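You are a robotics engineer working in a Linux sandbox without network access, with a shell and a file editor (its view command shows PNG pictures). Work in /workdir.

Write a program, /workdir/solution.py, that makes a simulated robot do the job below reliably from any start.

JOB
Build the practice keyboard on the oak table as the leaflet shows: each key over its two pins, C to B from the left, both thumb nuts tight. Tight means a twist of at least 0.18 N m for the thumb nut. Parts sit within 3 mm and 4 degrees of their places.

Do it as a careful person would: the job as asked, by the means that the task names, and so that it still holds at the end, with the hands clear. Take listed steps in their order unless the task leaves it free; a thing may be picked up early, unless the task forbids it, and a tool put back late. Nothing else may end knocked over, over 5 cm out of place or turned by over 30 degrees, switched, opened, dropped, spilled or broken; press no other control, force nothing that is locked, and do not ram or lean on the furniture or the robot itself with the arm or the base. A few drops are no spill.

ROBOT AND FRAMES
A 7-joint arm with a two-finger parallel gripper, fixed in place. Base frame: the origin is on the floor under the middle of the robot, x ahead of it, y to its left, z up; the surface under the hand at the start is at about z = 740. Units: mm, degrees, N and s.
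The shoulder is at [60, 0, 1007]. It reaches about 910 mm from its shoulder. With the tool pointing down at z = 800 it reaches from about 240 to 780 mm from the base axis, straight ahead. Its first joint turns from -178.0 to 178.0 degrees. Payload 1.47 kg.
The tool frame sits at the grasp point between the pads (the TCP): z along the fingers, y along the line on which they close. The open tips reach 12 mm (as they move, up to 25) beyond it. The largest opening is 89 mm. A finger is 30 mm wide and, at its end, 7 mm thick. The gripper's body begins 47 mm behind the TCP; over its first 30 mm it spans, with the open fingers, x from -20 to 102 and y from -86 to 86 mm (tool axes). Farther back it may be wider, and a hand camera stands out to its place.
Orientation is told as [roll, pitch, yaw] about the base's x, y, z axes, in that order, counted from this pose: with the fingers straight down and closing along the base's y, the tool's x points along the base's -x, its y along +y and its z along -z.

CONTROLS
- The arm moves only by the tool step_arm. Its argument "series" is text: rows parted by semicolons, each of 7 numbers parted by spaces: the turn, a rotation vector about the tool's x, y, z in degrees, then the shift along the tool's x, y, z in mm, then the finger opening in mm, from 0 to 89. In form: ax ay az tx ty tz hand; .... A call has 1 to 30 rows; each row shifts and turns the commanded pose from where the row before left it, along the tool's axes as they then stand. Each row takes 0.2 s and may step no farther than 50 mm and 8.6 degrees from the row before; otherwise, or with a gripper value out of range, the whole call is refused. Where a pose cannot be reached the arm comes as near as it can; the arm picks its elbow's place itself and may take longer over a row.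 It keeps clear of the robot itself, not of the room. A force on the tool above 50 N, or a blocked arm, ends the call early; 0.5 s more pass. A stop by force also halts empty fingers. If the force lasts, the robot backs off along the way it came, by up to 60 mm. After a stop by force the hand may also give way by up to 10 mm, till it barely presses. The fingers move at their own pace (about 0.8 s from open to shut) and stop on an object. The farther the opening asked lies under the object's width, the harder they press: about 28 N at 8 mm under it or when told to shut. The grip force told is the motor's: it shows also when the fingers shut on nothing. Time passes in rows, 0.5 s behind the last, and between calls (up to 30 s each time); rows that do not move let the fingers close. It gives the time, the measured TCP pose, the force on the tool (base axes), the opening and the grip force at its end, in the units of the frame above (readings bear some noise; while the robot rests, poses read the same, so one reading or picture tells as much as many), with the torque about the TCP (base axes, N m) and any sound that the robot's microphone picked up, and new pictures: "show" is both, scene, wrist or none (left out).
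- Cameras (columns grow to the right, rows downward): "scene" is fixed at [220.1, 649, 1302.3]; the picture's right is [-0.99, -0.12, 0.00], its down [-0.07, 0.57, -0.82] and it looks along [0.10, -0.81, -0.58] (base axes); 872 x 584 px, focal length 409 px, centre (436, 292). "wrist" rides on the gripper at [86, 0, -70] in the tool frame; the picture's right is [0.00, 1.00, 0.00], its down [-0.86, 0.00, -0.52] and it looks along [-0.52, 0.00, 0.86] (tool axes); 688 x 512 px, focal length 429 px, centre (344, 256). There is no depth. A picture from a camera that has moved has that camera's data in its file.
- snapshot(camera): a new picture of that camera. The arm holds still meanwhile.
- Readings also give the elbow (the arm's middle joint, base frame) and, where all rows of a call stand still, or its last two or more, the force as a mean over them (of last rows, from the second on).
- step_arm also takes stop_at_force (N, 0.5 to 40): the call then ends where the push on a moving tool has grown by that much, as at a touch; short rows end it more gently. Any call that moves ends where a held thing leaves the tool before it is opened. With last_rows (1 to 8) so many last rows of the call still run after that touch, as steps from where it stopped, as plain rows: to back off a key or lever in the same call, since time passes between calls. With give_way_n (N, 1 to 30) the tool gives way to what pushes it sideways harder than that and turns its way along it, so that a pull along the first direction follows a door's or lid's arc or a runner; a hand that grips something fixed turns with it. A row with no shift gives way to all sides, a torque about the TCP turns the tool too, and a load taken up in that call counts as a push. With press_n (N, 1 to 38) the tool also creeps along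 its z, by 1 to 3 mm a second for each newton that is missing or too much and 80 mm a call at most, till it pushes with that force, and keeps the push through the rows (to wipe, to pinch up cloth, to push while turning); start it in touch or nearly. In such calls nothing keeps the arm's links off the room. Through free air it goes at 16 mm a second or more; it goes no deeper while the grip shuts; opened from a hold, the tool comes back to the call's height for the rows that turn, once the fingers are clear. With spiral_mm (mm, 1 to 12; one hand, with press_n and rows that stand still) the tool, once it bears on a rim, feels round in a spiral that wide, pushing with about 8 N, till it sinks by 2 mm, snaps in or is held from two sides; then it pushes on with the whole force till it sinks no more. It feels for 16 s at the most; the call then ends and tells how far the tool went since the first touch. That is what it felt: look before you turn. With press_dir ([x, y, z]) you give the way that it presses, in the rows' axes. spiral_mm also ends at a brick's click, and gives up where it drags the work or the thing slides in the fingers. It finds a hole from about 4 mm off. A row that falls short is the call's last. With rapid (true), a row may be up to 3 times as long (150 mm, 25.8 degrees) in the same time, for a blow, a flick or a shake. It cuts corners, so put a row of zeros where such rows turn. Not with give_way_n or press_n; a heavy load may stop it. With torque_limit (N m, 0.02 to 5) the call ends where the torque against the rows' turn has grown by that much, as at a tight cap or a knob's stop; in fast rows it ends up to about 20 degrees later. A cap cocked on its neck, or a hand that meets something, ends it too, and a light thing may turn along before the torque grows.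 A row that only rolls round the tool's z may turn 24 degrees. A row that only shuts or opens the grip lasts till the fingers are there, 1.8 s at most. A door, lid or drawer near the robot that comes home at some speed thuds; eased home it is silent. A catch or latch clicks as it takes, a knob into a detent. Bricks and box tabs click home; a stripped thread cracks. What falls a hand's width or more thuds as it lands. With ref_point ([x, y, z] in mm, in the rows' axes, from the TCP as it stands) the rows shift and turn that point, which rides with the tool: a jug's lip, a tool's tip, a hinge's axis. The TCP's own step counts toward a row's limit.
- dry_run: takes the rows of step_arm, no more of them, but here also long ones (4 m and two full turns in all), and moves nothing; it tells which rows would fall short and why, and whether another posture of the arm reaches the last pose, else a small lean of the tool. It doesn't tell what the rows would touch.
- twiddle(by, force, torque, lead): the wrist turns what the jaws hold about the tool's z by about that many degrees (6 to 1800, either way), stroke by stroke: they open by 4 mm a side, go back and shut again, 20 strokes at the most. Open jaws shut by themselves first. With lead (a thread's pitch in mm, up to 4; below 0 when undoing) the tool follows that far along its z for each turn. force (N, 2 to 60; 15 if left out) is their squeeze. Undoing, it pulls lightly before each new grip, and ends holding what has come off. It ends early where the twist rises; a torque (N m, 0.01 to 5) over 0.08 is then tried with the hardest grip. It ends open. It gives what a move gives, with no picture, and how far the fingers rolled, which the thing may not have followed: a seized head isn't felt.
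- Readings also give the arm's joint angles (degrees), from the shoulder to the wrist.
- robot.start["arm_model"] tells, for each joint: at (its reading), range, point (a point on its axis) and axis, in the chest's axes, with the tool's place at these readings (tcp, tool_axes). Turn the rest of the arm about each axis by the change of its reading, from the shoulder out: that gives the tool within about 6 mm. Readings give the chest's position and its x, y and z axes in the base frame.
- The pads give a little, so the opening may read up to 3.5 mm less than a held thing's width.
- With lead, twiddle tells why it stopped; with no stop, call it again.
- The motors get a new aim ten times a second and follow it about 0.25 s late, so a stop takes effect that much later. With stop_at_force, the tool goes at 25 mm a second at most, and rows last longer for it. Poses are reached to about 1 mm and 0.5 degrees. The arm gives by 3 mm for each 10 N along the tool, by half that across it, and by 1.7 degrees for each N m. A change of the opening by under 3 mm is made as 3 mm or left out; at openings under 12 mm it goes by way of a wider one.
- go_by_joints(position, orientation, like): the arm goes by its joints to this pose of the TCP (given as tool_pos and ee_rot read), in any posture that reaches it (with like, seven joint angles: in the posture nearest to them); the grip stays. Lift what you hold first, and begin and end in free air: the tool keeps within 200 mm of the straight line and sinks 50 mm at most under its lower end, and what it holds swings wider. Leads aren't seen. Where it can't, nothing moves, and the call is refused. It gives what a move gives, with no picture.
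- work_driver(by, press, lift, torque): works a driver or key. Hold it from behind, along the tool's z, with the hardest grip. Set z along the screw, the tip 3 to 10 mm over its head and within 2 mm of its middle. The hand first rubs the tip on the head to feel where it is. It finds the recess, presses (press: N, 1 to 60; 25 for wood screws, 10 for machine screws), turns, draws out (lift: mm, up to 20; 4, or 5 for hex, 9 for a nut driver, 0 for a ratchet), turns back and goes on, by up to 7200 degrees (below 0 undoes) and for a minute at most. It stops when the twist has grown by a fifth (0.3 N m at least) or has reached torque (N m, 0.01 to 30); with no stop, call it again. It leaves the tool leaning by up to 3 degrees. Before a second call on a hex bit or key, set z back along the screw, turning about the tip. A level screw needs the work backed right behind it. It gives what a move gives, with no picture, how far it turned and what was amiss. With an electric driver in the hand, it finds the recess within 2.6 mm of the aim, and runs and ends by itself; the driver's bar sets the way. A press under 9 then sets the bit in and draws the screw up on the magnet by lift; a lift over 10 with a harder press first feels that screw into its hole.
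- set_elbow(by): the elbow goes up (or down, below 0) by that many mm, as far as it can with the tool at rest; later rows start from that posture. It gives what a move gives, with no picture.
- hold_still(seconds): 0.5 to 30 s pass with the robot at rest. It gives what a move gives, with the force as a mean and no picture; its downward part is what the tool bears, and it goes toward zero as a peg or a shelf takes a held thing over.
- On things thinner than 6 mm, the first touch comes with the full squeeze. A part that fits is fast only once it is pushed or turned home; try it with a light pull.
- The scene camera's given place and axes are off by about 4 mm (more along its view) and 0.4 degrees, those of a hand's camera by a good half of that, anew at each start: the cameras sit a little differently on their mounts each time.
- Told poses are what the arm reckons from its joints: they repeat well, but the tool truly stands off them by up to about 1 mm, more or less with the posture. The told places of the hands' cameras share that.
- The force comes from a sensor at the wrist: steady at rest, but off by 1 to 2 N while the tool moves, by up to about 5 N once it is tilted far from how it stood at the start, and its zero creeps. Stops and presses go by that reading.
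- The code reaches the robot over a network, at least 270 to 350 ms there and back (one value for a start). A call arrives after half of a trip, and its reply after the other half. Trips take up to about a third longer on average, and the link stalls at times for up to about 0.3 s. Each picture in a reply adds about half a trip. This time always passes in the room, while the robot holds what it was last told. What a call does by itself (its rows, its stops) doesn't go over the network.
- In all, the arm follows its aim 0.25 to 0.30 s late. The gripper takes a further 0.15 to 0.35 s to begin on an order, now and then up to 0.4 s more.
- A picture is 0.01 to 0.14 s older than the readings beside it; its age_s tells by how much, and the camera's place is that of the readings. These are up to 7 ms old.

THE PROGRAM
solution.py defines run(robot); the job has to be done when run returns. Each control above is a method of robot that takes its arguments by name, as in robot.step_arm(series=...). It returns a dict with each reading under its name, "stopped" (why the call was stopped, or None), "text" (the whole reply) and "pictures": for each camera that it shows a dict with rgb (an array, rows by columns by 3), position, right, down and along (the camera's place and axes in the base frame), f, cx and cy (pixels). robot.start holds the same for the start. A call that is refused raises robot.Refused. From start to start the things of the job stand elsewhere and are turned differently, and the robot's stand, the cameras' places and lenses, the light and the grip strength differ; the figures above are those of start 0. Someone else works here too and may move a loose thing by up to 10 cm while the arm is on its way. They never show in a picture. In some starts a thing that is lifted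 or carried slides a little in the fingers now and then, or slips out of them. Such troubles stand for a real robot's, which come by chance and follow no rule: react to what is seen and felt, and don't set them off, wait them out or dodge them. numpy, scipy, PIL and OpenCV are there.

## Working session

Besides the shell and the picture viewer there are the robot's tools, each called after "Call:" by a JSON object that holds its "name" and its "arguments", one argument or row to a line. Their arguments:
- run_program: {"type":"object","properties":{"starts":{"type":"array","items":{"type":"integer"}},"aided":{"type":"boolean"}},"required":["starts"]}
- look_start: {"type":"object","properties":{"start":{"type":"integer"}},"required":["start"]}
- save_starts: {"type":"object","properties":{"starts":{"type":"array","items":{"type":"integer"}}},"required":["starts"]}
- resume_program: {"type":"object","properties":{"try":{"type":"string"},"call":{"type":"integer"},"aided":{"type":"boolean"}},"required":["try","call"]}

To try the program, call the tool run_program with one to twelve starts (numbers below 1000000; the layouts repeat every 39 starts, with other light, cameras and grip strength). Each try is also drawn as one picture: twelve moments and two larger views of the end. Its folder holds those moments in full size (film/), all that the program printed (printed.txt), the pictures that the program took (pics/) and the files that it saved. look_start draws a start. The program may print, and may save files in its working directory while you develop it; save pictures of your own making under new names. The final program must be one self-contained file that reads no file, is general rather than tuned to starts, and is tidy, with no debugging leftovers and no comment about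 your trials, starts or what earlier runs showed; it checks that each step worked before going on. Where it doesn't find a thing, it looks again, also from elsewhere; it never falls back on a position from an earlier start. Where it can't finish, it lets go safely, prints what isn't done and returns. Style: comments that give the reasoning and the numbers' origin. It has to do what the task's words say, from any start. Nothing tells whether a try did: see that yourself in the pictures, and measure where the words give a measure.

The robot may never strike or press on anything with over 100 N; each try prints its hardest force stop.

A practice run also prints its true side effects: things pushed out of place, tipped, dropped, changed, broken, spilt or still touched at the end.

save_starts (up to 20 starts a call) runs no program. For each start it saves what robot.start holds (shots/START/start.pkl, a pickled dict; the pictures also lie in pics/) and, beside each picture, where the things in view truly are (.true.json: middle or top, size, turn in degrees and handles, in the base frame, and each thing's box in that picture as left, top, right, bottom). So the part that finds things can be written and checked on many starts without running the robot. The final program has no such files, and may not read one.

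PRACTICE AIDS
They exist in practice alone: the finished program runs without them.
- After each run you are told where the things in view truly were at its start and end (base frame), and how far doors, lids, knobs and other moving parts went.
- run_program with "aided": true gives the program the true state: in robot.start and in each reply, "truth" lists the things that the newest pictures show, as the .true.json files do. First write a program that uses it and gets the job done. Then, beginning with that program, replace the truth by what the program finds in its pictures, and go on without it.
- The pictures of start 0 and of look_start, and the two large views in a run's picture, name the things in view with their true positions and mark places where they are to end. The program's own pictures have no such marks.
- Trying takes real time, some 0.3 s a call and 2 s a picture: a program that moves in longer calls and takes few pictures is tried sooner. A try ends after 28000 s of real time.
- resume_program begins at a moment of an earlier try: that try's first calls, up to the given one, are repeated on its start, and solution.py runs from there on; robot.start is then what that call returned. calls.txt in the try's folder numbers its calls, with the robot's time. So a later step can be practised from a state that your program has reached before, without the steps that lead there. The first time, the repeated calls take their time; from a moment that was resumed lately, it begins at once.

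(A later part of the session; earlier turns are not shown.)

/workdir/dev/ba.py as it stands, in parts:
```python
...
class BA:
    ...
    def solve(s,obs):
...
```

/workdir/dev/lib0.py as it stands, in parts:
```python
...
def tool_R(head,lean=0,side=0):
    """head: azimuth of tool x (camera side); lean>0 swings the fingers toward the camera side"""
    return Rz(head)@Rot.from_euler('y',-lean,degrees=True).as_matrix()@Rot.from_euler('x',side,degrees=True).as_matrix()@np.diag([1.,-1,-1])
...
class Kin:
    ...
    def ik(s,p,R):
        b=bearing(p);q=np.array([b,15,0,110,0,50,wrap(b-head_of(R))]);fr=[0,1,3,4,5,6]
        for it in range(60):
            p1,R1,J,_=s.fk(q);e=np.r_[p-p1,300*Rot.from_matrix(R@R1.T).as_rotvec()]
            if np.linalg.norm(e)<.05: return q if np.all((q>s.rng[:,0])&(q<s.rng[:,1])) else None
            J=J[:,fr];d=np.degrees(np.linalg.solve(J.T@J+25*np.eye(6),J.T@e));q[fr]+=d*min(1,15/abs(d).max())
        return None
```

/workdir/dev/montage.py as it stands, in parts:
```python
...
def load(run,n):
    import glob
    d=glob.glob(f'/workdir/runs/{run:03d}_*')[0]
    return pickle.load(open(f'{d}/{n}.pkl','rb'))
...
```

View /workdir/view/m1.png

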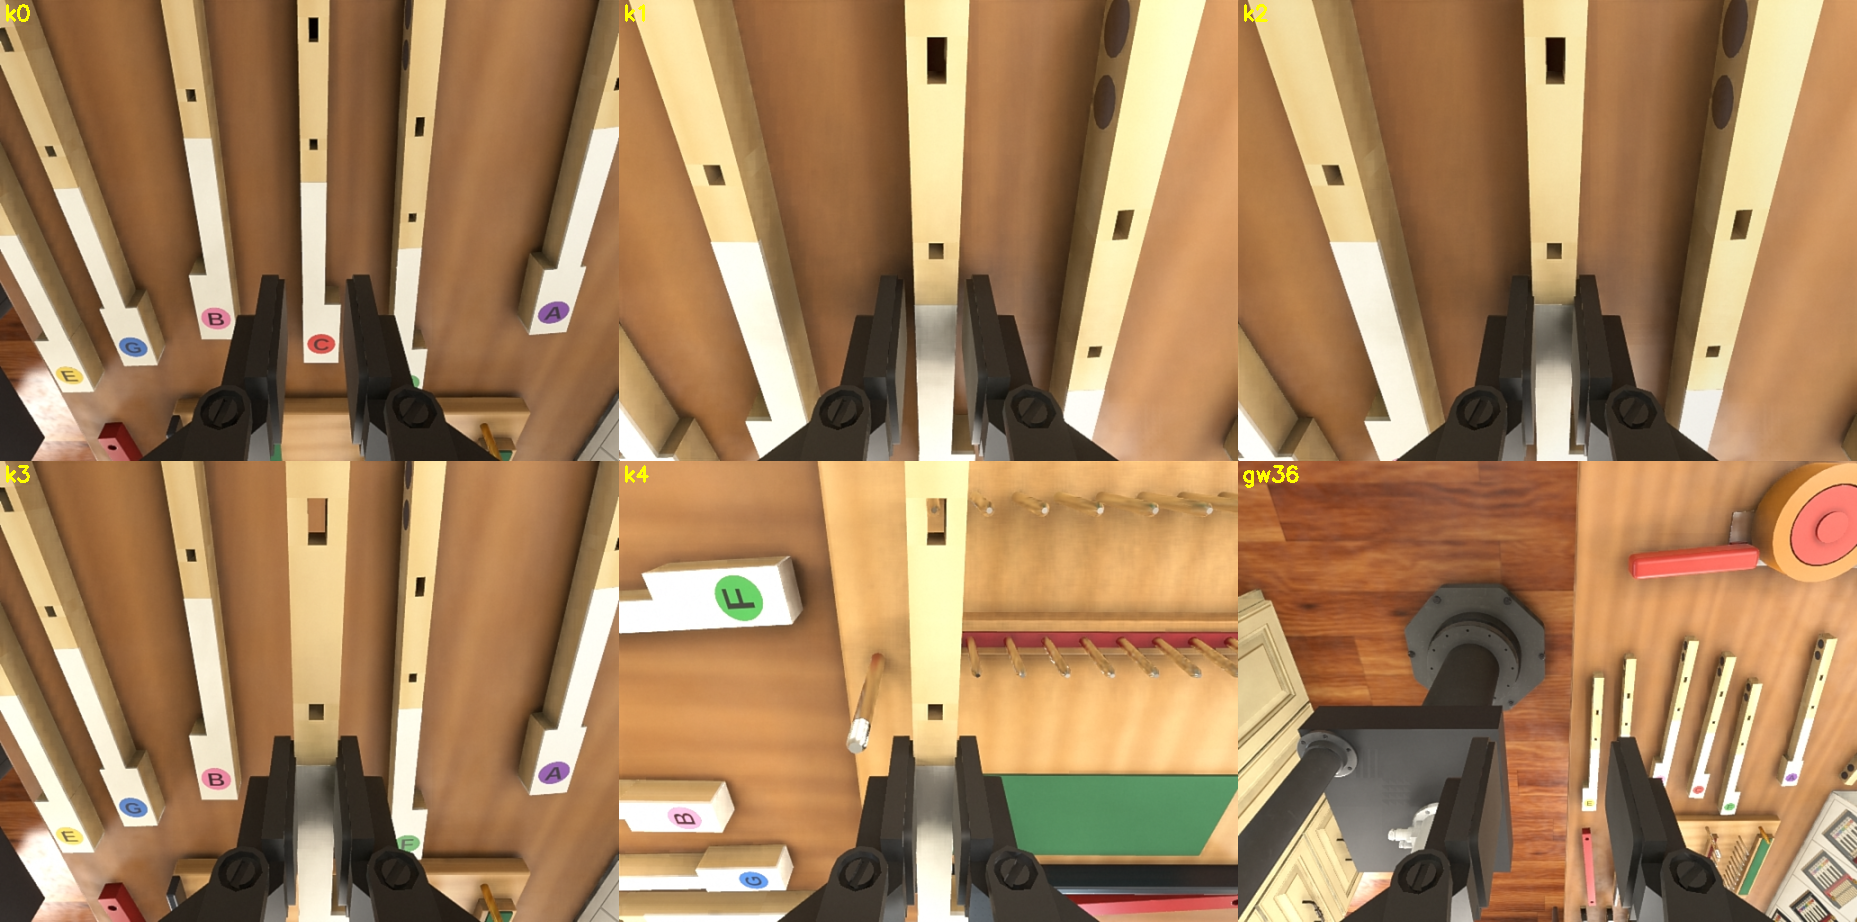

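View /workdir/view/m2.png

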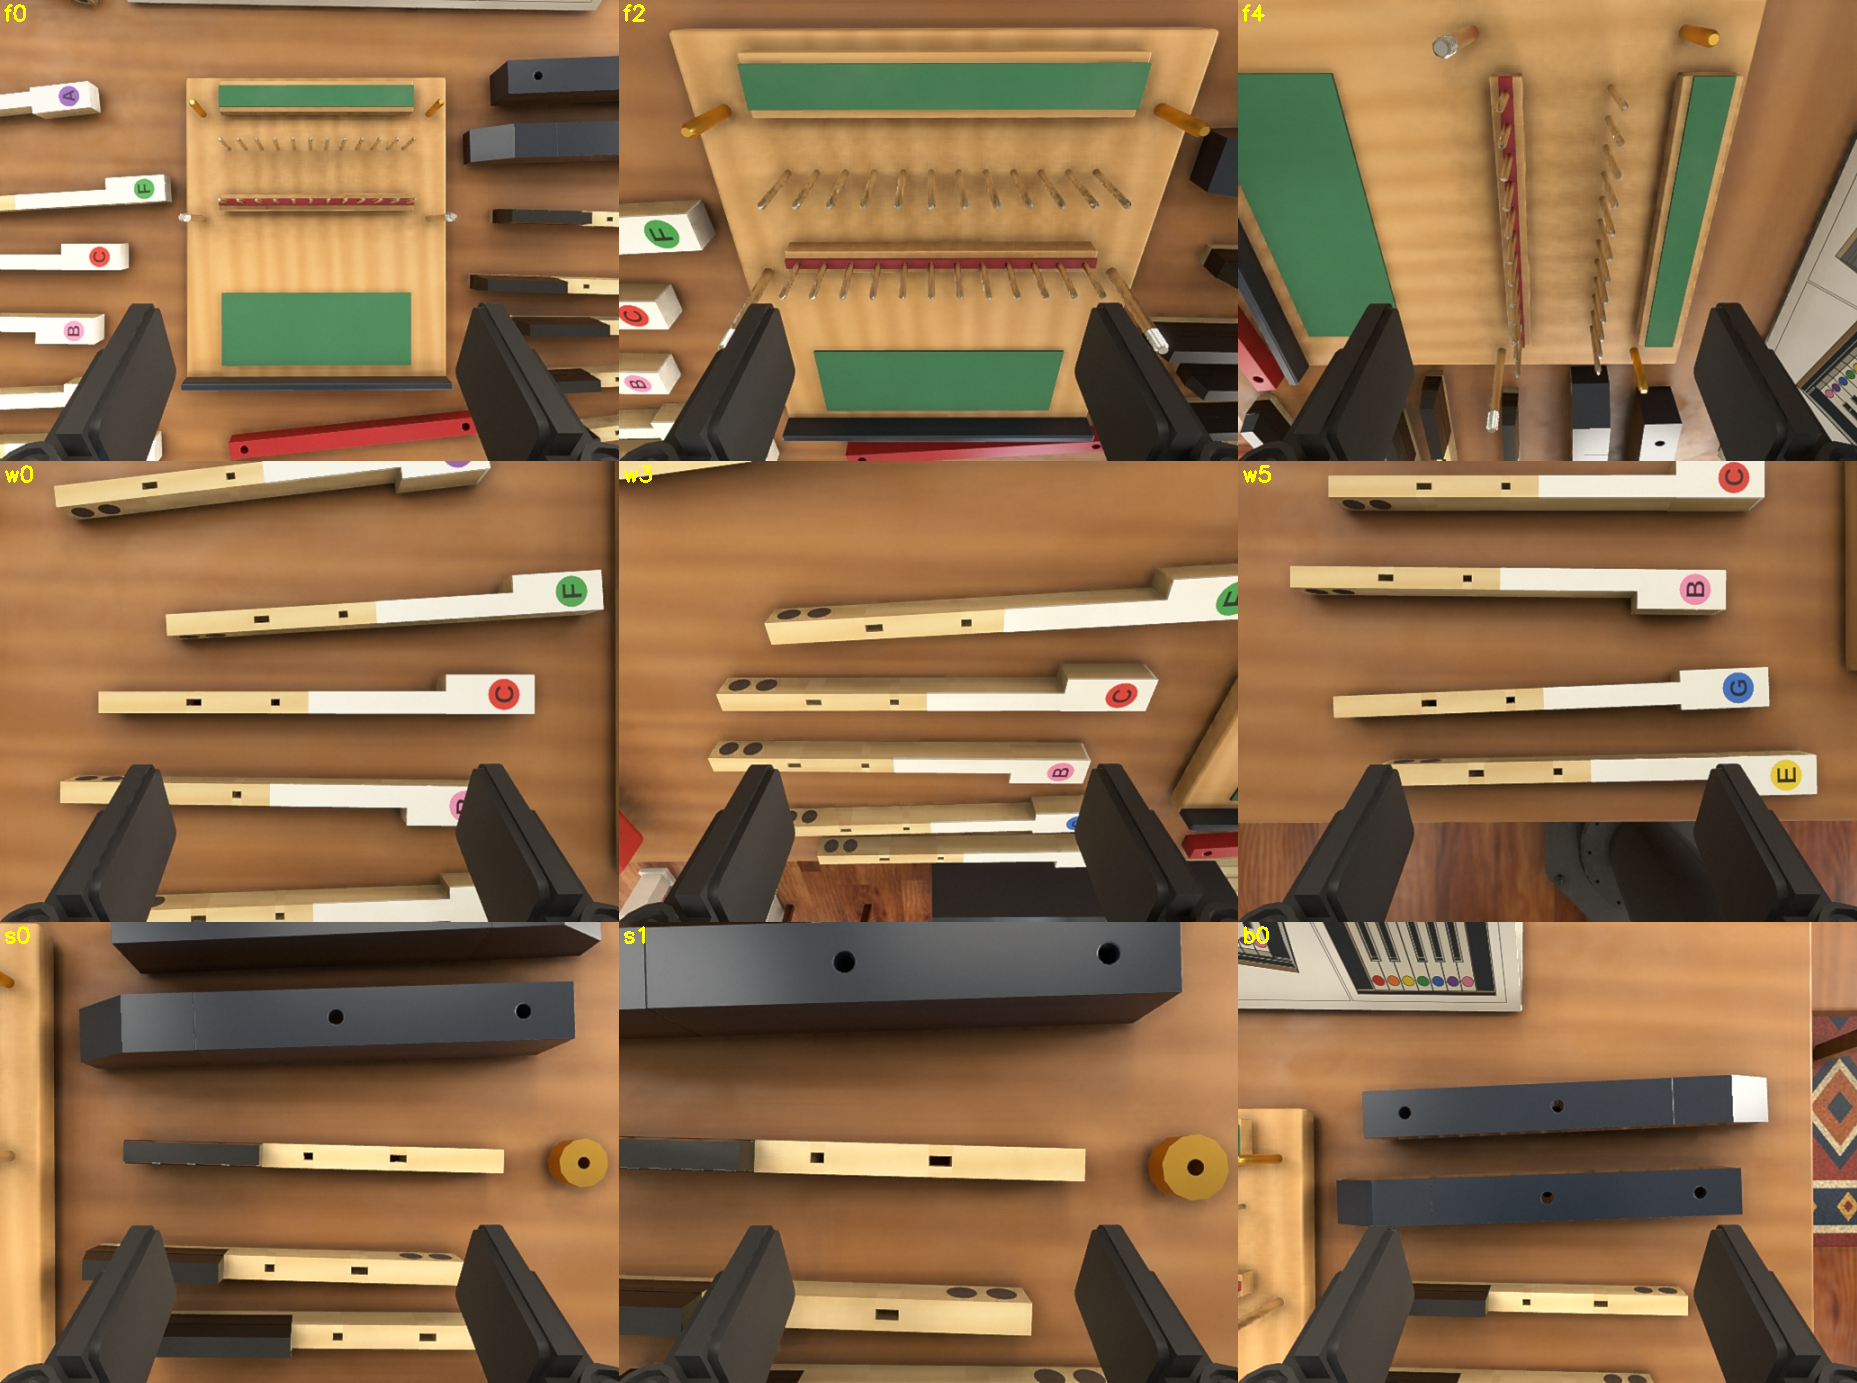

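```bash
cd /workdir/dev; grep jump ../runs/006_start0/printed.txt; cat stats.py; cat ../runs/006_start0/pics/$(ls ../runs/006_start0/pics | grep json | tail -1); python -c "
from lib0 import *
d=pickle.load(open('../shots/0/start.pkl','rb'));K=Kin(d);print(d.keys());print(K.rng)
for z in (772,860,1000,1100):
  for lean in (0,15,31):
    print(z,lean,[ (r,None if (q:=K.ik(np.array([60+r,0,z]),tool_R(0,lean))) is None else tuple(int(x) for x in q[[1,3,5]])) for r in (210,250,330,450,600,700)])
"
```

```text
jump [495.  -6. 900.] [ -0.8  -1.7   0.  130.6   0.   51.1  -0.8] [494.5, -5.7, 900.1] [0.2, -0.1, -179.9] [-20.9, -1.8, 20.1, 130.5, 0.5, 51.3, -1.2] 3.4
jump [640. 120. 850.] [ 11.7  30.3   0.   95.4   0.   54.3 -78.3] [640.4, 120.9, 850.1] [0.0, 0.1, -90.0] [10.7, 30.3, 1.2, 95.3, -0.6, 54.4, -77.9] 2.6999999999999957
jump [400. 380. 850.] [ 48.2  16.    0.  117.1   0.   46.9 -41.8] [399.5, 380.5, 850.5] [0.2, 0.1, -90.2] [46.5, 15.8, 1.9, 117.4, -0.8, 46.6, -41.0] 1.8000000000000043
jump [ 240.  470. 1130.] [ 69.    6.8   0.   81.9  -0.   91.3 -21. ] [239.9, 470.4, 1130.9] [0.1, 0.1, -90.1] [65.4, 6.8, 4.1, 81.9, -0.5, 91.3, -20.4] 1.9000000000000057
jump [ 240.  470. 1130.] [  69.     6.8    0.    81.9   -0.    91.3 -111. ] [239.8, 470.0, 1130.1] [0.0, 0.0, 0.0] [67.5, 6.8, 1.7, 81.9, -0.2, 91.3, -110.8] 3.799999999999997
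jump [ 240.  470. 1130.] [ 69.    6.8   0.   82.   -0.   91.2 139. ] [240.2, 470.0, 1130.0] [-0.2, -0.1, 110.0] [71.8, 6.5, -3.0, 82.4, 0.2, 90.9, 138.8] 6.5
jump [470.8 207.5 860. ] [ 26.8   6.7   0.  127.9   0.   45.4 -62.9] [470.8, 207.3, 859.8] [-0.2, 0.0, -90.6] [29.8, 6.7, -3.1, 127.8, 0.6, 45.6, -63.2] 5.5
jump [491.   -6.1 860. ] [ -0.8   1.7   0.  134.2   0.   44.2  -0.7] [491.1, -6.3, 859.9] [-0.1, -0.2, 180.0] [16.1, 1.8, -17.0, 134.0, 0.9, 44.4, -1.6] 4.599999999999994
import json,pickle,numpy as np
for s in range(39):
    d=pickle.load(open(f'shots/{s}/start.pkl','rb'))
    t=json.load(open(f'shots/{s}/pics/000_scene.true.json'))['things']
    sc=d['pictures']['scene']; w=d['pictures']['wrist']
    print(s,d['tool_pos'],d['ee_rot'],'sc',sc['position'].round(0),sc['f'],sc['rgb'].shape[:2],'w',w['f'],w['rgb'].shape[:2],'ch',d['chest position'])
    print('   ',' '.join(f"{x['name'].replace(' dot key','').replace(' key','').replace('end ','').replace('thumb ','')[:3]}({x['centre'][0]:.0f},{x['centre'][1]:.0f},{x['yaw']:.0f})"+('T%d'%x['tilt'] if x['tilt'] else '') for x in t), 'z',t[0]['foot_top_z'][0])
{"position": [576.8, -6.1, 900.8], "right": [0.0013, -1.0, -0.0013], "down": [-0.8541, -0.0018, 0.5201], "along": [-0.5201, 0.0004, -0.8541], "f": 429.3, "cx": 344.0, "cy": 256.0, "age_s": 0.038}dict_keys(['stopped', 'text', 't', 'tool_pos', 'ee_rot', 'wrist_force', 'moment', 'width', 'grasp_force', 'joint angles', 'elbow', 'chest position', 'chest axes', 'pictures', 'arm_model'])
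[[-175.  175.]
 [-116.  118.]
 [-175.  175.]
 [  -3.  181.]
 [-175.  175.]
 [ -95.  178.]
 [-175.  175.]]
772 0 [(210, (-27, 180, 26)), (250, (-16, 173, 23)), (330, (-1, 157, 23)), (450, (16, 132, 30)), (600, (38, 95, 45)), (700, (61, 54, 63))]
772 15 [(210, None), (250, None), (330, (-3, 169, 0)), (450, (12, 145, 6)), (600, (32, 112, 20)), (700, (48, 82, 33))]
772 31 [(210, None), (250, None), (330, (6, 177, -35)), (450, (16, 155, -23)), (600, (32, 124, -7)), (700, (45, 99, 4))]
860 0 [(210, (-50, 174, 56)), (250, (-37, 168, 49)), (330, (-17, 153, 43)), (450, (4, 130, 44)), (600, (30, 92, 56)), (700, (56, 49, 74))]
860 15 [(210, None), (250, None), (330, (-26, 167, 24)), (450, (-2, 144, 22)), (600, (22, 110, 31)), (700, (40, 81, 43))]
860 31 [(210, None), (250, None), (330, (-30, 179, 0)), (450, (-3, 156, -4)), (600, (19, 125, 4)), (700, (34, 99, 14))]
1000 0 [(210, (-56, 153, 82)), (250, (-46, 149, 77)), (330, (-28, 138, 70)), (450, (-4, 116, 67)), (600, (25, 77, 76)), (700, None)]
1000 15 [(210, (-74, 163, 75)), (250, (-62, 160, 67)), (330, (-41, 151, 55)), (450, (-15, 132, 48)), (600, (13, 99, 52)), (700, (35, 67, 62))]
1000 31 [(210, (-98, 174, 72)), (250, (-83, 173, 59)), (330, (-55, 165, 38)), (450, (-23, 147, 25)), (600, (5, 117, 25)), (700, (23, 92, 32))]
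1100 0 [(210, (-51, 134, 96)), (250, (-43, 131, 92)), (330, (-28, 121, 86)), (450, (-5, 100, 84)), (600, (29, 54, 95)), (700, None)]
1100 15 [(210, (-66, 144, 86)), (250, (-57, 142, 80)), (330, (-41, 134, 71)), (450, (-17, 117, 64)), (600, (12, 84, 68)), (700, (42, 37, 84))]
1100 31 [(210, (-83, 155, 76)), (250, (-73, 154, 68)), (330, (-54, 148, 54)), (450, (-28, 133, 43)), (600, (1, 106, 41)), (700, (21, 79, 48))]
```

```bash
cd /workdir/dev; python -c "
import json,glob,pickle,numpy as np,matplotlib
" 2>&1; python -c "
import json,glob,pickle,numpy as np,cv2
im=np.full((1000,1500,3),255,np.uint8)
px=lambda x,y:(int(950-y*.9),int(950-x*.9-100))
for s in range(39):
  seen=[]
  d=pickle.load(open(f'../shots/{s}/start.pkl','rb'))
  for f in glob.glob(f'../shots/{s}/pics/*.true.json'):
    for t in json.load(open(f))['things']:
      c=np.array(t['centre'][:2]);n=t['name']
      if any(np.allclose(c,k) for k in seen): continue
      seen.append(c)
      col=(0,0,255) if 'rail' in n else (0,160,0) if 'dot' in n else (0,0,0) if 'sharp' in n else (255,0,0) if 'block' in n else (0,200,255) if 'nut' in n else (255,0,255)
      a=np.radians(t['yaw']+(0 if 'rail' in n else 90));L=max(t['size'][:2])/2;e=np.array([np.cos(a),np.sin(a)])*L
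      cv2.line(im,px(*(c-e)),px(*(c+e)),col,1 if 'nut' not in n else 8)
  print(s,len(seen),d['tool_pos'],d['ee_rot'],d['chest position'],round(d['pictures']['wrist']['f']),end=' | ')
for r in (210,715,865): cv2.circle(im,px(60,0),int(r*.9),(128,128,128),1)
cv2.imwrite('../view/m1.png',im)
"
```

```text
Traceback (most recent call last):
  File "<string>", line 2, in <module>
    import json,glob,pickle,numpy as np,matplotlib
ModuleNotFoundError: No module named 'matplotlib'
0 16 [309.2, -374.5, 1026.6] [0.0, 0.0, -0.1] [-0.2, -0.2, 1007.1] 429 | 1 16 [371.9, 227.5, 1071.7] [0.0, 0.0, 0.1] [0.0, -0.1, 1007.2] 429 | 2 16 [391.4, -1.5, 1064.2] [0.0, 0.0, 0.0] [0.0, 0.1, 1006.9] 429 | 3 16 [473.8, 82.3, 1088.8] [0.0, 0.0, 0.0] [-0.0, 0.0, 1007.2] 429 | 4 16 [456.9, 72.3, 1025.4] [0.0, 0.0, 0.0] [-0.0, -0.1, 1006.9] 429 | 5 16 [422.9, 326.1, 1072.0] [0.0, 0.0, 0.0] [-0.1, -0.0, 1007.0] 429 | 6 16 [450.3, 287.4, 994.7] [0.0, 0.0, 0.0] [-0.1, -0.0, 1006.9] 429 | 7 16 [384.4, 257.8, 1054.5] [0.0, 0.0, 0.0] [0.1, -0.1, 1007.2] 429 | 8 16 [374.3, 183.4, 1076.0] [0.0, 0.0, 0.0] [0.2, 0.1, 1007.1] 429 | 9 16 [68.8, 463.8, 991.4] [0.0, 0.0, 0.0] [-0.0, 0.1, 1007.0] 429 | 10 16 [404.8, 223.0, 1066.2] [0.0, 0.1, 0.0] [-0.0, -0.0, 1007.0] 429 | 11 16 [204.2, 470.6, 1046.3] [0.0, 0.0, 0.0] [-0.0, 0.0, 1006.9] 429 | 12 16 [337.2, -343.6, 1056.8] [0.0, 0.0, 0.0] [-0.1, 0.1, 1007.2] 429 | 13 16 [347.6, 160.5, 1018.8] [0.0, 0.0, 0.0] [0.0, 0.0, 1006.9] 429 | 14 16 [397.8, 137.0, 1036.2] [0.1, 0.1, 0.0] [-0.0, -0.1, 1006.9] 429 | 15 16 [439.6, 256.0, 1056.0] [0.0, 0.0, 0.0] [0.1, -0.0, 1007.2] 429 | 16 16 [231.5, 287.8, 1065.3] [-0.1, 0.0, 0.0] [0.2, -0.0, 1007.1] 429 | 17 16 [419.4, 70.6, 1044.9] [0.0, 0.0, 0.0] [-0.1, -0.0, 1007.0] 429 | 18 16 [400.5, 176.5, 1067.1] [0.0, 0.0, 0.0] [-0.0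, -0.2, 1007.1] 429 | 19 16 [439.0, 18.6, 1059.7] [0.0, 0.0, 0.1] [0.1, 0.1, 1007.0] 429 | 20 16 [460.1, 43.7, 989.9] [-0.1, 0.1, 0.0] [0.2, 0.0, 1007.1] 429 | 21 16 [448.5, -115.8, 1045.3] [0.1, -0.1, 0.1] [0.2, 0.0, 1007.0] 429 | 22 16 [423.3, 90.9, 1038.2] [0.1, -0.1, -0.1] [0.2, -0.1, 1006.9] 429 | 23 16 [370.7, 125.0, 1091.3] [-0.1, 0.0, 0.1] [-0.2, -0.1, 1007.0] 429 | 24 16 [411.4, -209.9, 1078.0] [0.0, 0.0, 0.0] [-0.1, -0.1, 1007.2] 429 | 25 16 [452.3, -99.1, 1046.5] [0.0, 0.0, 0.0] [-0.1, 0.0, 1007.0] 429 | 26 16 [405.0, 38.1, 1039.7] [0.0, 0.0, 0.1] [-0.1, 0.0, 1007.1] 429 | 27 16 [356.1, 124.0, 1091.6] [0.0, 0.0, 0.0] [-0.1, 0.0, 1007.0] 429 | 28 16 [424.5, -184.8, 1007.3] [-0.1, 0.0, 0.2] [0.0, 0.1, 1007.0] 429 | 29 16 [452.7, 98.5, 989.5] [-0.1, 0.0, 0.0] [0.1, -0.0, 1007.1] 429 | 30 16 [391.8, -356.6, 1002.5] [0.0, 0.0, 0.1] [-0.2, -0.0, 1007.0] 429 | 31 16 [338.4, -392.7, 1049.3] [0.0, 0.1, 0.0] [-0.1, 0.1, 1007.1] 429 | 32 16 [444.2, 126.9, 1000.1] [-0.1, 0.1, 0.1] [-0.1, 0.1, 1007.0] 429 | 33 16 [502.0, 14.6, 1044.4] [-0.1, 0.0, 0.0] [-0.0, 0.1, 1007.2] 429 | 34 16 [473.2, 210.5, 987.8] [0.0, 0.0, 0.0] [-0.0, 0.1, 1007.0] 429 | 35 16 [336.2, -327.5, 991.4] [0.0, 0.0, 0.0] [0.0, 0.0, 1007.0] 429 | 36 16 [455.7, 75.8, 1036.6] [-0.2, -0.1, 0.2] [0.0, -0.0, 1007.2] 429 | 37 16 [321.9, 281.6, 1022.8] [0.0, -0.2, 0.2] [-0.0, -0.1, 1006.9] 429 | 38 16 [407.7, 218.5, 1046.5] [0.0, 0.0, 0.0] [0.2, 0.0, 1007.0] 429 | 
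```

View /workdir/view/m1.png

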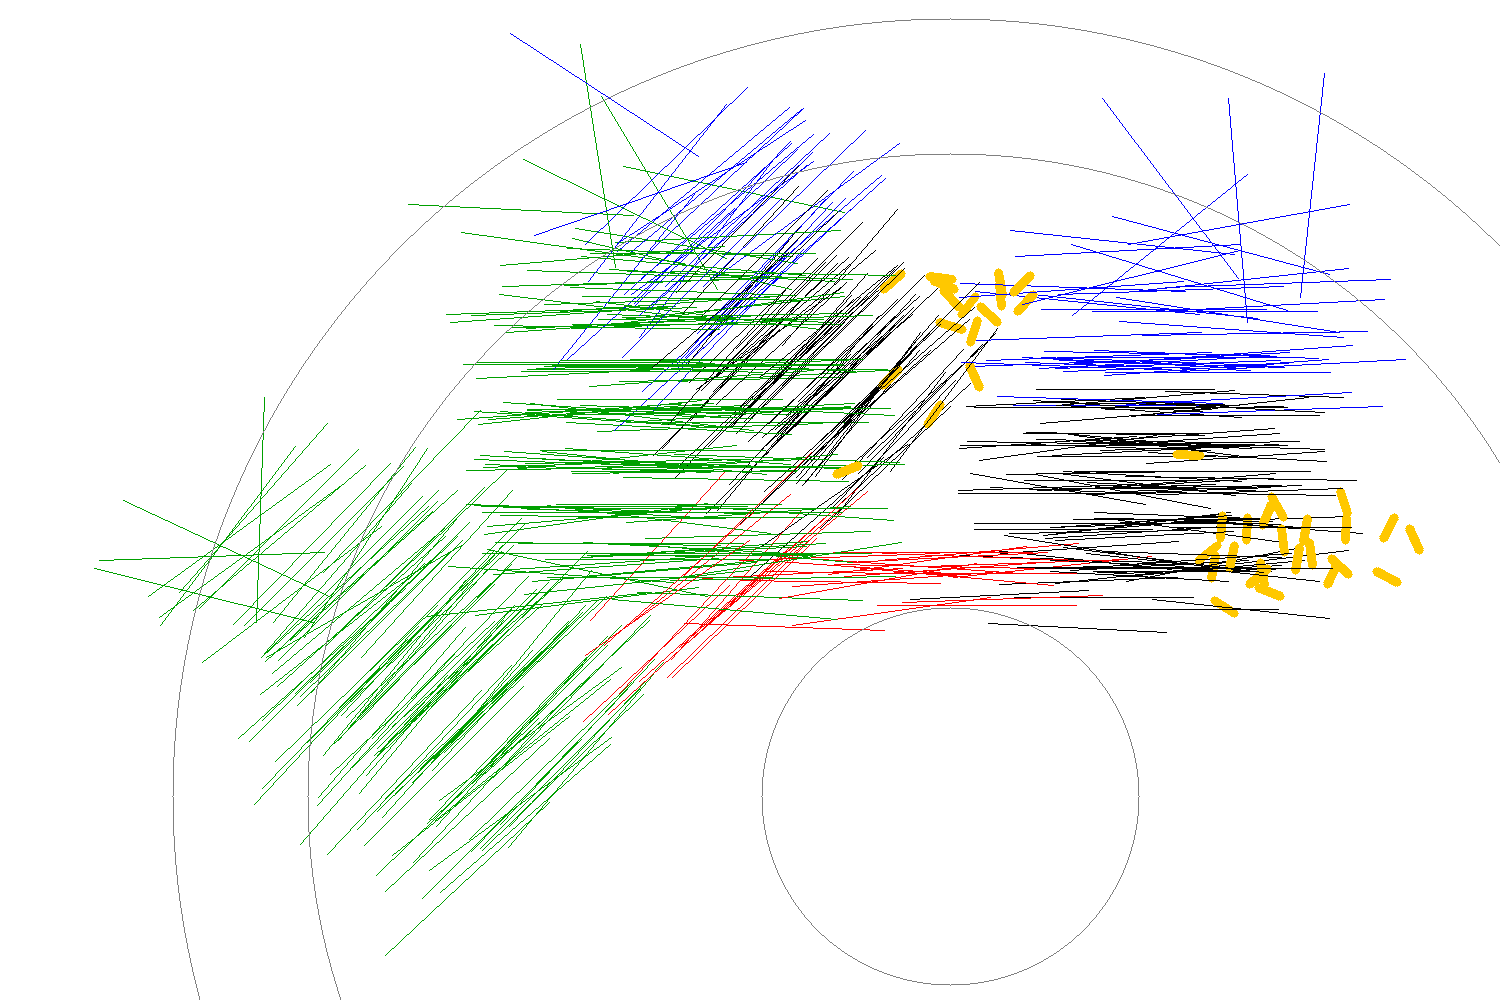

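```bash
cd /workdir; grep -v "^jump" runs/006_start0/printed.txt | cut -c1-150 | head -75
```

```text
t: 3.4
tool_pos: [494.5, -5.7, 900.1]
ee_rot: [0.2, -0.1, -179.9]
wrist_force: [-0.1, 0.0, -0.2]
moment: [-0.01, -0.02, 0.01]
width: 88.9
grasp_force: 0.1
joint angles: [-20.9, -1.8, 20.1, 130.5, 0.5, 51.3, -1.2]
elbow: [104.2, 3.0, 1301.0]
chest position: [-0.2, -0.2, 1007.1]
chest axes: [[1.0, 0.0, 0.0], [0.0, 1.0, 0.0], [0.0, 0.0, 1.0]]
go [495.  -6. 900.] err [-0.4  0.   0.2] [-0.2  0.1  0. ] [0.0, 0.1, -0.1] 88.9 0.0 None [-20.9, -1.8, 20.1, 130.5, 0.6, 51.3, -1.2]
go [495  -6 860] err [-0.3 -0.4  0.3] [-0.2  0.1  0. ] [-0.2, 0.2, 0.2] 88.9 0.0 None [-20.6, 2.4, 19.9, 133.3, -1.5, 44.5, 0.4]
go [495  -6 850] err [ 0.  -0.1  0.2] [-0.2  0.1  0. ] [0.0, -0.4, -0.1] 88.9 0.0 None [-20.5, 3.7, 19.8, 133.8, -2.1, 42.8, 0.8]
go [495  -6 848] err [-0.3 -0.6  0. ] [-0.2  0.1  0. ] [0.0, 0.2, 0.0] 88.9 0.1 None [-20.5, 3.9, 19.8, 133.9, -2.3, 42.5, 0.9]
go [495  -6 846] err [-0.4 -0.4  0. ] [-0.2  0.1  0. ] [-0.4, 0.1, 0.1] 88.9 0.1 None [-20.4, 4.2, 19.7, 134.0, -2.4, 42.1, 1.0]
go [495  -6 844] err [-0.2 -0.4  0.2] [-0.2  0.1  0. ] [0.0, 0.0, -0.2] 88.9 0.0 None [-20.4, 4.4, 19.7, 134.1, -2.5, 41.8, 1.1]
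go [495  -6 842] err [-0.2 -0.2  0.3] [-0.2  0.1  0. ] [0.4, 0.0, 0.1] 88.9 0.1 None [-20.4, 4.7, 19.7, 134.3, -2.7, 41.4, 1.2]
go [495  -6 840] err [-0.2 -0.6 -0.1] [-0.2  0.1  0. ] [0.1, -0.2, 0.1] 88.9 0.0 None [-20.4, 5.0, 19.6, 134.4, -2.8, 41.1, 1.4]
go [495.   -5.8 840. ] err [-0.1 -0.8  0.1] [-0.2  0.1  0. ] [0.3, -0.2, 0.1] 88.9 0.0 None [-20.4, 4.9, 19.6, 134.3, -2.8, 41.1, 1.3]
go [495.   -5.6 840. ] err [-0.2  0.6  0. ] [-0.2  0.1  0. ] [0.1, -0.1, 0.2] 88.9 0.1 None [-20.3, 4.9, 19.7, 134.4, -2.8, 41.1, 1.5]
go [495.   -5.4 840. ] err [-0.2  0.3  0.1] [-0.2  0.1  0. ] [0.1, 0.0, 0.2] 88.9 0.3 None [-20.3, 4.9, 19.7, 134.4, -2.8, 41.1, 1.5]
go [495.   -5.2 840. ] err [-0.2  0.1  0.1] [-0.2  0.1  0. ] [0.1, -0.1, 0.2] 88.9 0.0 None [-20.3, 4.9, 19.7, 134.4, -2.8, 41.1, 1.5]
go [495  -5 840] err [-0.2 -0.1  0.1] [-0.2  0.1  0. ] [0.2, 0.1, 0.1] 88.9 0.2 None [-20.3, 4.9, 19.7, 134.4, -2.8, 41.1, 1.5]
go [495.   -4.5 840. ] err [-0.3  0.3  0.2] [-0.2  0.1  0. ] [0.0, 0.1, 0.2] 88.9 0.1 None [-20.2, 4.9, 19.8, 134.4, -2.8, 41.1, 1.6]
go [495  -4 840] err [-0.3 -0.3  0.2] [-0.2  0.1  0. ] [0.0, 0.0, 0.2] 88.9 0.1 None [-20.2, 4.9, 19.7, 134.4, -2.8, 41.1, 1.6]
go [495.   -4.2 840. ] err [-0.3 -0.1  0.2] [-0.2  0.1  0. ] [0.0, 0.0, 0.3] 88.9 0.1 None [-20.2, 4.9, 19.7, 134.4, -2.8, 41.1, 1.6]
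go [495.   -4.4 840. ] err [-0.3  0.1  0.2] [-0.2  0.1  0. ] [0.0, -0.1, 0.1] 88.9 0.1 None [-20.2, 4.9, 19.7, 134.4, -2.8, 41.1, 1.6]
go [495.   -4.6 840. ] err [-0.3  0.3  0.2] [-0.2  0.1  0. ] [0.1, -0.1, 0.2] 88.9 0.0 None [-20.2, 4.9, 19.7, 134.4, -2.8, 41.1, 1.6]
go [495.   -4.8 840. ] err [-0.3  0.5  0.2] [-0.2  0.1  0. ] [-0.1, -0.1, 0.0] 88.9 0.0 None [-20.2, 4.9, 19.7, 134.4, -2.8, 41.1, 1.6]
go [495  -5 840] err [-0.4 -0.3  0.3] [-0.2  0.1  0. ] [0.2, -0.3, 0.1] 88.9 0.1 None [-20.3, 4.9, 19.7, 134.4, -2.8, 41.1, 1.5]
go [495.   -5.5 840. ] err [-0.4  0.4  0.3] [-0.2  0.1  0. ] [0.4, -0.3, 0.0] 88.9 0.0 None [-20.3, 4.9, 19.7, 134.4, -2.8, 41.1, 1.5]
go [495  -6 840] err [-0.4 -0.5  0.2] [-0.2  0.1  0. ] [0.3, -0.3, -0.2] 88.9 0.1 None [-20.3, 4.9, 19.6, 134.4, -2.8, 41.1, 1.3]
go [495.3  -6.  840. ] err [-0.7 -0.4  0.1] [-0.2  0.1  0. ] [0.2, -0.1, -0.1] 88.9 0.1 None [-20.3, 4.9, 19.6, 134.4, -2.8, 41.1, 1.3]
go [495.6  -6.  840. ] err [ 0.4 -0.2  0.2] [-0.2  0.1  0. ] [0.1, 0.0, 0.0] 88.9 0.1 None [-20.3, 5.1, 19.6, 134.1, -2.9, 41.2, 1.4]
go [496  -6 840] err [-0.1 -0.2  0.3] [-0.2  0.1  0. ] [0.2, 0.2, 0.0] 88.9 0.0 None [-20.3, 5.1, 19.6, 134.1, -2.9, 41.1, 1.4]
go [496.5  -6.  840. ] err [0.3 0.  0.3] [-0.2  0.1  0. ] [-0.1, 0.1, 0.0] 88.9 0.1 None [-20.3, 5.3, 19.6, 133.9, -3.0, 41.2, 1.5]
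go [497  -6 840] err [-0.3  0.   0.2] [-0.2  0.1  0. ] [0.2, 0.2, 0.0] 88.9 0.1 None [-20.3, 5.3, 19.6, 133.9, -3.0, 41.2, 1.5]
go [496.7  -6.  840. ] err [0.  0.  0.2] [-0.2  0.1  0. ] [0.1, 0.1, 0.2] 88.9 0.1 None [-20.3, 5.3, 19.6, 133.9, -3.0, 41.2, 1.5]
go [496.4  -6.  840. ] err [0.3 0.  0.2] [-0.2  0.1  0. ] [-0.1, 0.2, -0.1] 88.9 0.2 None [-20.3, 5.3, 19.6, 133.9, -3.0, 41.2, 1.5]
go [496  -6 840] err [-0.3 -0.2  0.1] [-0.2  0.1  0. ] [-0.2, 0.1, 0.1] 88.9 0.1 None [-20.3, 5.1, 19.6, 134.2, -2.9, 41.1, 1.4]
go [495.5  -6.  840. ] err [ 0.3 -0.2  0.1] [-0.2  0.1  0. ] [-0.1, 0.2, 0.1] 88.9 0.1 None [-20.3, 5.1, 19.6, 134.1, -2.9, 41.1, 1.4]
go [495  -6 840] err [-0.2 -0.5  0.2] [-0.2  0.1  0. ] [0.0, 0.1, 0.3] 88.9 0.0 None [-20.3, 4.9, 19.6, 134.4, -2.8, 41.1, 1.3]
go [495  -6 840] err [-0.2 -0.5  0.2] [-0.2  0.1 -0.1] [0.0, 0.0, 0.1] 88.9 0.0 None [-20.3, 4.9, 19.6, 134.4, -2.8, 41.1, 1.3]
go [495  -6 840] err [-0.2 -0.5  0.2] [-0.2  0.1 -0.2] [0.0, 0.2, 0.3] 88.9 0.1 None [-20.3, 4.9, 19.6, 134.4, -2.8, 41.1, 1.3]
go [495  -6 840] err [-0.2 -0.5  0.2] [-0.2  0.1 -0.3] [-0.1, 0.1, 0.2] 88.9 0.0 None [-20.3, 4.9, 19.6, 134.4, -2.8, 41.1, 1.3]
go [495  -6 840] err [-0.2 -0.5  0.2] [-0.2  0.1  0. ] [-0.2, 0.0, 0.1] 88.9 0.1 None [-20.3, 4.9, 19.6, 134.4, -2.8, 41.1, 0.8]
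go [495  -6 840] err [-0.2 -0.5  0.2] [-0.2  0.1 -0.2] [0.0, -0.1, 0.2] 88.9 0.0 None [-20.3, 4.9, 19.6, 134.4, -2.8, 41.1, 0.8]
go [495  -6 840] err [-0.2 -0.5  0.2] [-0.2  0.1  0. ] [-0.2, 0.0, 0.1] 88.9 0.1 None [-20.3, 4.9, 19.6, 134.4, -2.8, 41.1, 0.8]
go [495  -6 840] err [-0.2 -0.5  0.2] [-0.2  0.1  0.2] [0.0, -0.1, 0.1] 88.9 0.1 None [-20.3, 4.9, 19.6, 134.4, -2.8, 41.1, 0.8]
go [495  -6 840] err [-0.2 -0.5  0.2] [-0.2  0.1 -0.1] [0.0, -0.1, 0.1] 88.9 0.0 None [-20.3, 4.9, 19.6, 134.4, -2.8, 41.1, 1.3]
go [495  -6 840] err [-0.2 -0.5  0.2] [-0.2  0.1  0. ] [-0.1, -0.1, 0.2] 88.9 0.0 None [-20.3, 4.9, 19.6, 134.4, -2.8, 41.1, 1.3]
go [495  -6 900] err [-0.2 -0.1 -0.1] [-0.2  0.  -0. ] [0.1, 0.1, -0.3] 88.9 0.1 None [-20.2, -1.8, 19.4, 130.6, 0.5, 51.1, -1.1]
go [400 400 790] err [-0.2 -0.2 -0.3] [ 0.2 -0.  -0.2] [-0.1, 0.2, -0.1] 88.9 0.1 None [47.2, 24.7, 2.5, 115.7, -1.6, 39.4, -39.1]
go [400 400 745] err [0.  0.1 7.4] [ 0.1 -0.1 -0.2] [-0.4, 0.0, 0.6] 88.9 0.1 stopped in row 21: the force on the tool changed by as much as was asked
t: 63.9 | tool_pos: [400.0, 400.1, 752.4] | ee_rot: [0.1, 0.2, -90.2] | wrist_force: [-0.5, -0.2, 0.3] | mean force: [-0.49, -0.2, 0.39] | moment: [0.
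go [400 400 790] err [ 0.3 -0.4  0. ] [-0.   0.1  0.3] [-0.1, -0.1, -0.1] 50.2 0.0 None [46.5, 24.9, 3.2, 115.4, -2.0, 39.7, -39.3]
go [400 400 745] err [ 0.3  0.2 18.5] [0.  0.  0.3] [-0.4, 0.3, 0.5] 50.2 0.1 stopped in row 15: the force on the tool changed by as much as was asked
t: 71.3 | tool_pos: [400.4, 400.2, 763.5] | ee_rot: [0.0, 0.0, -89.7] | wrist_force: [-0.3, 0.2, 0.5] | mean force: [-0.31, 0.23, 0.41] | moment: [-0.
go [400 400 790] err [-0.5 -0.1 -0.6] [ 0.   0.1 -0.2] [-0.2, -0.2, -0.2] 28.1 0.1 None [46.3, 24.9, 3.5, 115.6, -2.2, 39.7, -38.6]
go [400 400 745] err [-0.3 -0.2 20.4] [ 0.   0.  -0.2] [-0.6, -0.1, 0.6] 28.1 0.0 stopped in row 14: the force on the tool changed by as much as was a
t: 78.4 | tool_pos: [399.7, 399.8, 765.4] | ee_rot: [0.0, 0.0, -90.2] | wrist_force: [-0.3, 0.0, 0.3] | mean force: [-0.42, 0.07, 0.37] | moment: [-0.
go [400 400 790] err [ 0.1  0.4 -0.4] [ 0.   0.1 -0.2] [-0.2, 0.1, 0.0] 12.9 0.0 None [46.0, 25.0, 3.8, 115.4, -2.5, 39.8, -38.4]
go [400 400 745] err [ 0.7  0.  20.8] [-0.1  0.1  0.3] [-0.2, 0.0, 0.5] 12.9 0.1 stopped in row 14: the force on the tool changed by as much as was as
t: 85.6 | tool_pos: [400.7, 400.1, 765.8] | ee_rot: [-0.1, 0.0, -89.7] | wrist_force: [0.1, 0.0, 0.0] | mean force: [0.02, 0.06, 0.17] | moment: [0.0,
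go [400 400 790] err [-0.5  0.2 -0.5] [ 0.   0.1 -0.2] [-0.4, 0.2, -0.2] 0.0 22.5 None [45.7, 25.0, 4.2, 115.4, -2.7, 39.8, -38.2]
go [400 400 745] err [-0.3  0.1 19.7] [-0.1  0.1 -0.2] [-0.3, -0.3, 0.6] 0.0 22.9 stopped in row 15: the force on the tool changed by as much as was a
t: 92.8 | tool_pos: [399.7, 400.1, 764.7] | ee_rot: [-0.1, 0.0, -90.2] | wrist_force: [-0.3, 0.0, 0.4] | mean force: [-0.27, -0.01, 0.32] | moment: [0
go [400 400 900] err [-1.1 -0.4 -0.2] [ 0.3 -0.2 -0.2] [-0.2, -0.2, -0.3] 88.9 0.0 None [44.0, 13.9, 6.0, 111.1, -1.8, 54.7, -38.9]
go [ 240.  470. 1130.] err [0.3 0.2 0.4] [ 0.   0.  -0.2] [-0.1, 0.1, -0.1] 88.9 0.1 None [65.4, 6.8, 4.0, 81.8, -0.5, 91.3, -20.5]
go [ 240.  470. 1130.] err [0.3 0.2 0.4] [ 0.   0.  -0.2] [-0.3, -0.1, -0.1] 35.7 0.0 None [65.4, 6.8, 4.0, 81.8, -0.5, 91.3, -20.5]
go [ 240.  470. 1130.] err [0.3 0.2 0.4] [ 0.   0.  -0.2] [-0.3, 0.0, -0.3] 18.2 0.1 None [65.4, 6.8, 4.0, 81.8, -0.5, 91.3, -20.5]
go [ 240.  470. 1130.] err [0.3 0.2 0.5] [ 0.   0.  -0.2] [-0.1, 0.1, -0.2] 0.0 22.6 None [65.4, 6.8, 4.0, 81.8, -0.5, 91.3, -20.5]
go [ 240.  470. 1130.] err [0.1 0.  0. ] [ 0.16 -0.15  0.1 ] [-0.1, -0.3, 0.1] 18.6 0.1 None [71.8, 6.5, -3.0, 82.4, 0.2, 90.9, 138.7]
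go [470.7 207.5 772.5] err [ 0.   0.4 -0.3] [ 0.    0.2  -0.16] [0.2, 0.3, 0.0] 18.6 0.0 None [29.1, 17.7, -2.2, 130.6, 1.4, 31.9, -63.7]
```

```bash
mkdir -p /workdir/src && cd /workdir/src && cat > a_head.py <<'EOF'
"""Builds the practice keyboard in the leaflet's order: white keys, sharps, end blocks, key rail, thumb nuts.

Everything is found with the hand camera.  Each part is looked at just before it is gripped, measured again
in the fingers, lowered over its pins by feel, and looked at once more where it sits.

Units are mm, degrees and N.  A pose is a 4x4 matrix.  The frame and every part have their own axes: x toward
the back of the keyboard, y to the player's left, z up.  A part's origin is the foot of its main hole.
"""
import cv2
import numpy as np
from scipy.spatial.transform import Rotation


class Trouble(Exception):
    """A step did not work out."""


# ---------------------------------------------------------------- poses

def pose(x=0., y=0., z=0., yaw=0., pitch=0., roll=0.):
    T = np.eye(4)
    T[:3, :3] = Rotation.from_euler('ZYX', [yaw, pitch, roll], degrees=True).as_matrix()
    T[:3, 3] = x, y, z
    return T


def twist(shift, turn):
    """The pose made of a shift and a rotation vector."""
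    T = np.eye(4)
    T[:3, :3] = cv2.Rodrigues(np.radians(np.array(turn, float)))[0]
    T[:3, 3] = shift
    return T


def hand_pose(x, y, z, yaw, lean=0., side=0.):
    """Fingers down, camera toward yaw; lean swings the fingers toward the camera's side."""
    return pose(x, y, z, yaw, -lean, side) @ np.diag([1., -1, -1, 1])


inv = np.linalg.inv


def apply(T, points):
    return np.asarray(points, float) @ T[:3, :3].T + T[:3, 3]


def turn_of(T):
    return Rotation.from_matrix(T[:3, :3]).as_rotvec(degrees=True)


def yaw_of(T):
    return np.degrees(np.arctan2(T[1, 0], T[0, 0]))


def wrap(angle):
    return (angle + 180) % 360 - 180


def raised(T, by):
    return pose(z=by) @ T


def box(x0, x1, y0, y1, z0, z1):
    return np.array([[x, y, z] for x in (x0, x1) for y in (y0, y1) for z in (z0, z1)], float)


EOF
cat > c_arm.py <<'EOF'
# ---------------------------------------------------------------- the arm

SHOULDER = np.array([60., 0.])
LEVEL = np.diag([-1., 1, -1])   # the tool's axes at roll = pitch = yaw = 0


def bearing(p):
    return np.degrees(np.arctan2(p[1] - SHOULDER[1], p[0] - SHOULDER[0]))


def radius(p):
    return np.hypot(p[0] - SHOULDER[0], p[1] - SHOULDER[1])


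def polar(r, angle):
    return SHOULDER + r * np.array([np.cos(np.radians(angle)), np.sin(np.radians(angle))])


def tip_length(opening):
    """How far the fingertips reach beyond the TCP (felt against the table at these openings)."""
    return np.interp(opening, [0, 13, 28, 50, 70, 89], [24.7, 25.8, 25.4, 23.5, 19.5, 12.4])


class Arm:
    def __init__(self, robot):
        self.robot = robot
        start, model = robot.start, robot.start['arm_model']
        axes, origin = np.array(start['chest axes']).T, np.array(start['chest position'])
        self.zero, self.limits = np.array(model['at']), np.array(model['range'])
        self.pivots = np.array(model['point']) @ axes.T + origin
        self.hinges = np.array(model['axis']) @ axes.T
        self.hinges /= np.linalg.norm(self.hinges, axis=1)[:, None]
        self.home = twist(axes @ model['tcp'] + origin, (0, 0, 0))
        self.home[:3, :3] = axes @ np.array(model['tool_axes']).T
        self.opening = 89.
        self.note(start)
        self.aim = self.at

    def note(self, reading):
        self.reading = reading
        self.at = pose(*reading['tool_pos'], *reading['ee_rot'][::-1])
        self.at[:3, :3] = self.at[:3, :3] @ LEVEL
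        self.width = reading['width']
        return reading['stopped']

    def forward(self, q):
        """The tool's pose at these joint angles, and its Jacobian (a radian counts as 300 mm)."""
        T, hinges, pivots = np.eye(4), [], []
        for hinge, pivot, angle in zip(self.hinges, self.pivots, q - self.zero):
            hinges.append(T[:3, :3] @ hinge)
            pivots.append(apply(T, pivot))
            joint = twist((0, 0, 0), hinge * angle)
            joint[:3, 3] = pivot - joint[:3, :3] @ pivot
            T = T @ joint
        T, hinges = T @ self.home, np.array(hinges)
        return T, np.vstack([np.cross(hinges, T[:3, 3] - pivots).T, 300 * hinges.T])

    def joints(self, T):
        """Joint angles for T with the elbow up and a margin to every limit, or None."""
        toward = bearing(T[:2, 3])
        q = np.array([toward, 15, 0, 110, 0, 50, wrap(toward - np.degrees(np.arctan2(T[0, 1], -T[1, 1])))])
        moving = [0, 1, 3, 4, 5, 6]
        for _ in range(30):
            here, J = self.forward(q)
            miss = np.r_[T[:3, 3] - here[:3, 3], 300 * np.radians(turn_of(T @ inv(here)))]
            if np.linalg.norm(miss) < .1:
                q[6] = wrap(q[6])
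                # Below 38 degrees of elbow bend the arm is stretched out.
                inside = np.all((q > self.limits[:, 0] + .5) & (q < self.limits[:, 1] - .5)) and q[3] > 38
                return q if inside else None
            J = J[:, moving]
            step = np.degrees(np.linalg.solve(J.T @ J + 25 * np.eye(6), J.T @ miss))
            q[moving] += step * min(1, 20 / abs(step).max())
        return None

    def through(self, poses, opening=None, **options):
        """One row for each pose.  Returns why the arm stopped early, or None."""
        if opening is not None:
            self.opening = float(opening)
        for first in range(0, len(poses), 30):
            rows = []
            for T in poses[first:first + 30]:
                step, self.aim = inv(self.aim) @ T, T
                rows.append(' '.join('%.3f' % n for n in (*turn_of(step), *step[:3, 3], self.opening)))
            stopped = self.note(self.robot.step_arm(series='; '.join(rows), **options))
            if stopped:
                self.aim = self.at
                return stopped
        return None

    def line(self, goal, step=30., opening=None, **options):
        shift, turn = goal[:3, 3] - self.aim[:3, 3], turn_of(inv(self.aim) @ goal)
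        n = int(max(1, np.ceil(np.linalg.norm(shift) / step), np.ceil(np.linalg.norm(turn) / 7)))
        poses = [twist(shift * k / n, (0, 0, 0)) @ self.aim @ twist((0, 0, 0), turn * k / n)
                 for k in range(1, n + 1)]
        return self.through(poses, opening, **options)

    def jump(self, goal):
        """Go by the joints, which also puts the elbow back in its usual place."""
        q = self.joints(goal)
        if q is None:
            raise Trouble('a pose is out of reach')
        angles = Rotation.from_matrix(goal[:3, :3] @ LEVEL).as_euler('xyz', degrees=True)
        stopped = self.note(self.robot.go_by_joints(position=goal[:3, 3].tolist(), orientation=angles.tolist(),
                                                    like=q.tolist()))
        self.aim = self.at if stopped else goal
        return stopped

    def grip(self, opening):
        return self.through([self.aim] * 3, opening)


EOF
cat > ../dev/mk.py <<'EOF'
import sys,glob
src=''.join(open(f).read() for f in sorted(glob.glob('/workdir/src/[a-z]_*.py')))
open('/workdir/dev/sol.py','w').write(src)
for t in sys.argv[1:]: src+='\n\n'+open('/workdir/dev/'+t).read()
open('/workdir/solution.py','w').write(src)
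EOF
cat > ../dev/t1.py <<'EOF'
import pickle
def run(robot):
    a=Arm(robot);out=[]
    def look(x,y,z,yaw,lean):
        T=hand_pose(0,0,0,yaw,lean);T[:3,3]=np.array([x,y,z])-T[:3,:3]@[86,0,-70]
        print(a.jump(T),a.reading['joint angles'])
        out.append((robot.snapshot(camera='wrist')['pictures']['wrist'],a.width))
    for r,z,bs in ((690,1170,(-50,-22,6,34,62,90)),(400,1130,(90,55,20,-15,-50))):
        for b in bs: look(*polar(r,b),z,b,31)
    pickle.dump(out,open('survey.pkl','wb'))
EOF
cd ../dev; python mk.py t1.py; python -c "
from sol import *
import pickle,time
class R: start=pickle.load(open('../shots/0/start.pkl','rb'))
a=Arm(R);print(a.at.round(2));t=time.time()
for r,z in ((690,1170),(400,1130)):
  T=hand_pose(0,0,0,20,31);T[:3,3]=np.array([*polar(r,20),z])-T[:3,:3]@[86,0,-70];print(T[:3,3],a.joints(T))
print(time.time()-t)
for r in (700,710,720,730): print(a.joints(hand_pose(60+r,0,772,0)))
"
```

```text
[[-1.0000e+00  0.0000e+00  0.0000e+00  3.0920e+02]
 [ 0.0000e+00  1.0000e+00  0.0000e+00 -3.7450e+02]
 [ 0.0000e+00  0.0000e+00 -1.0000e+00  1.0266e+03]
 [ 0.0000e+00  0.0000e+00  0.0000e+00  1.0000e+00]]
[ 672.99558613  223.11214709 1065.70501451] [ 2.00072064e+01  1.19537647e+01  0.00000000e+00  9.81159307e+01
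 -6.51628569e-03  3.89249808e+01  1.03473257e-02]
[ 400.4847261   123.92630552 1025.70501451] [ 2.00202256e+01 -4.67695336e+01  0.00000000e+00  1.57369468e+02
 -1.74200433e-02  3.83949773e+01  2.77564263e-02]
0.013542413711547852
[ 1.05591098e-02  6.15760039e+01  0.00000000e+00  5.46038654e+01
 -1.09525381e-03  6.38148876e+01  1.39124276e-02]
[ 1.01920126e-02  6.55793098e+01  0.00000000e+00  4.72730921e+01
 -1.33116806e-03  6.71414776e+01  1.41012157e-02]
None
None
```

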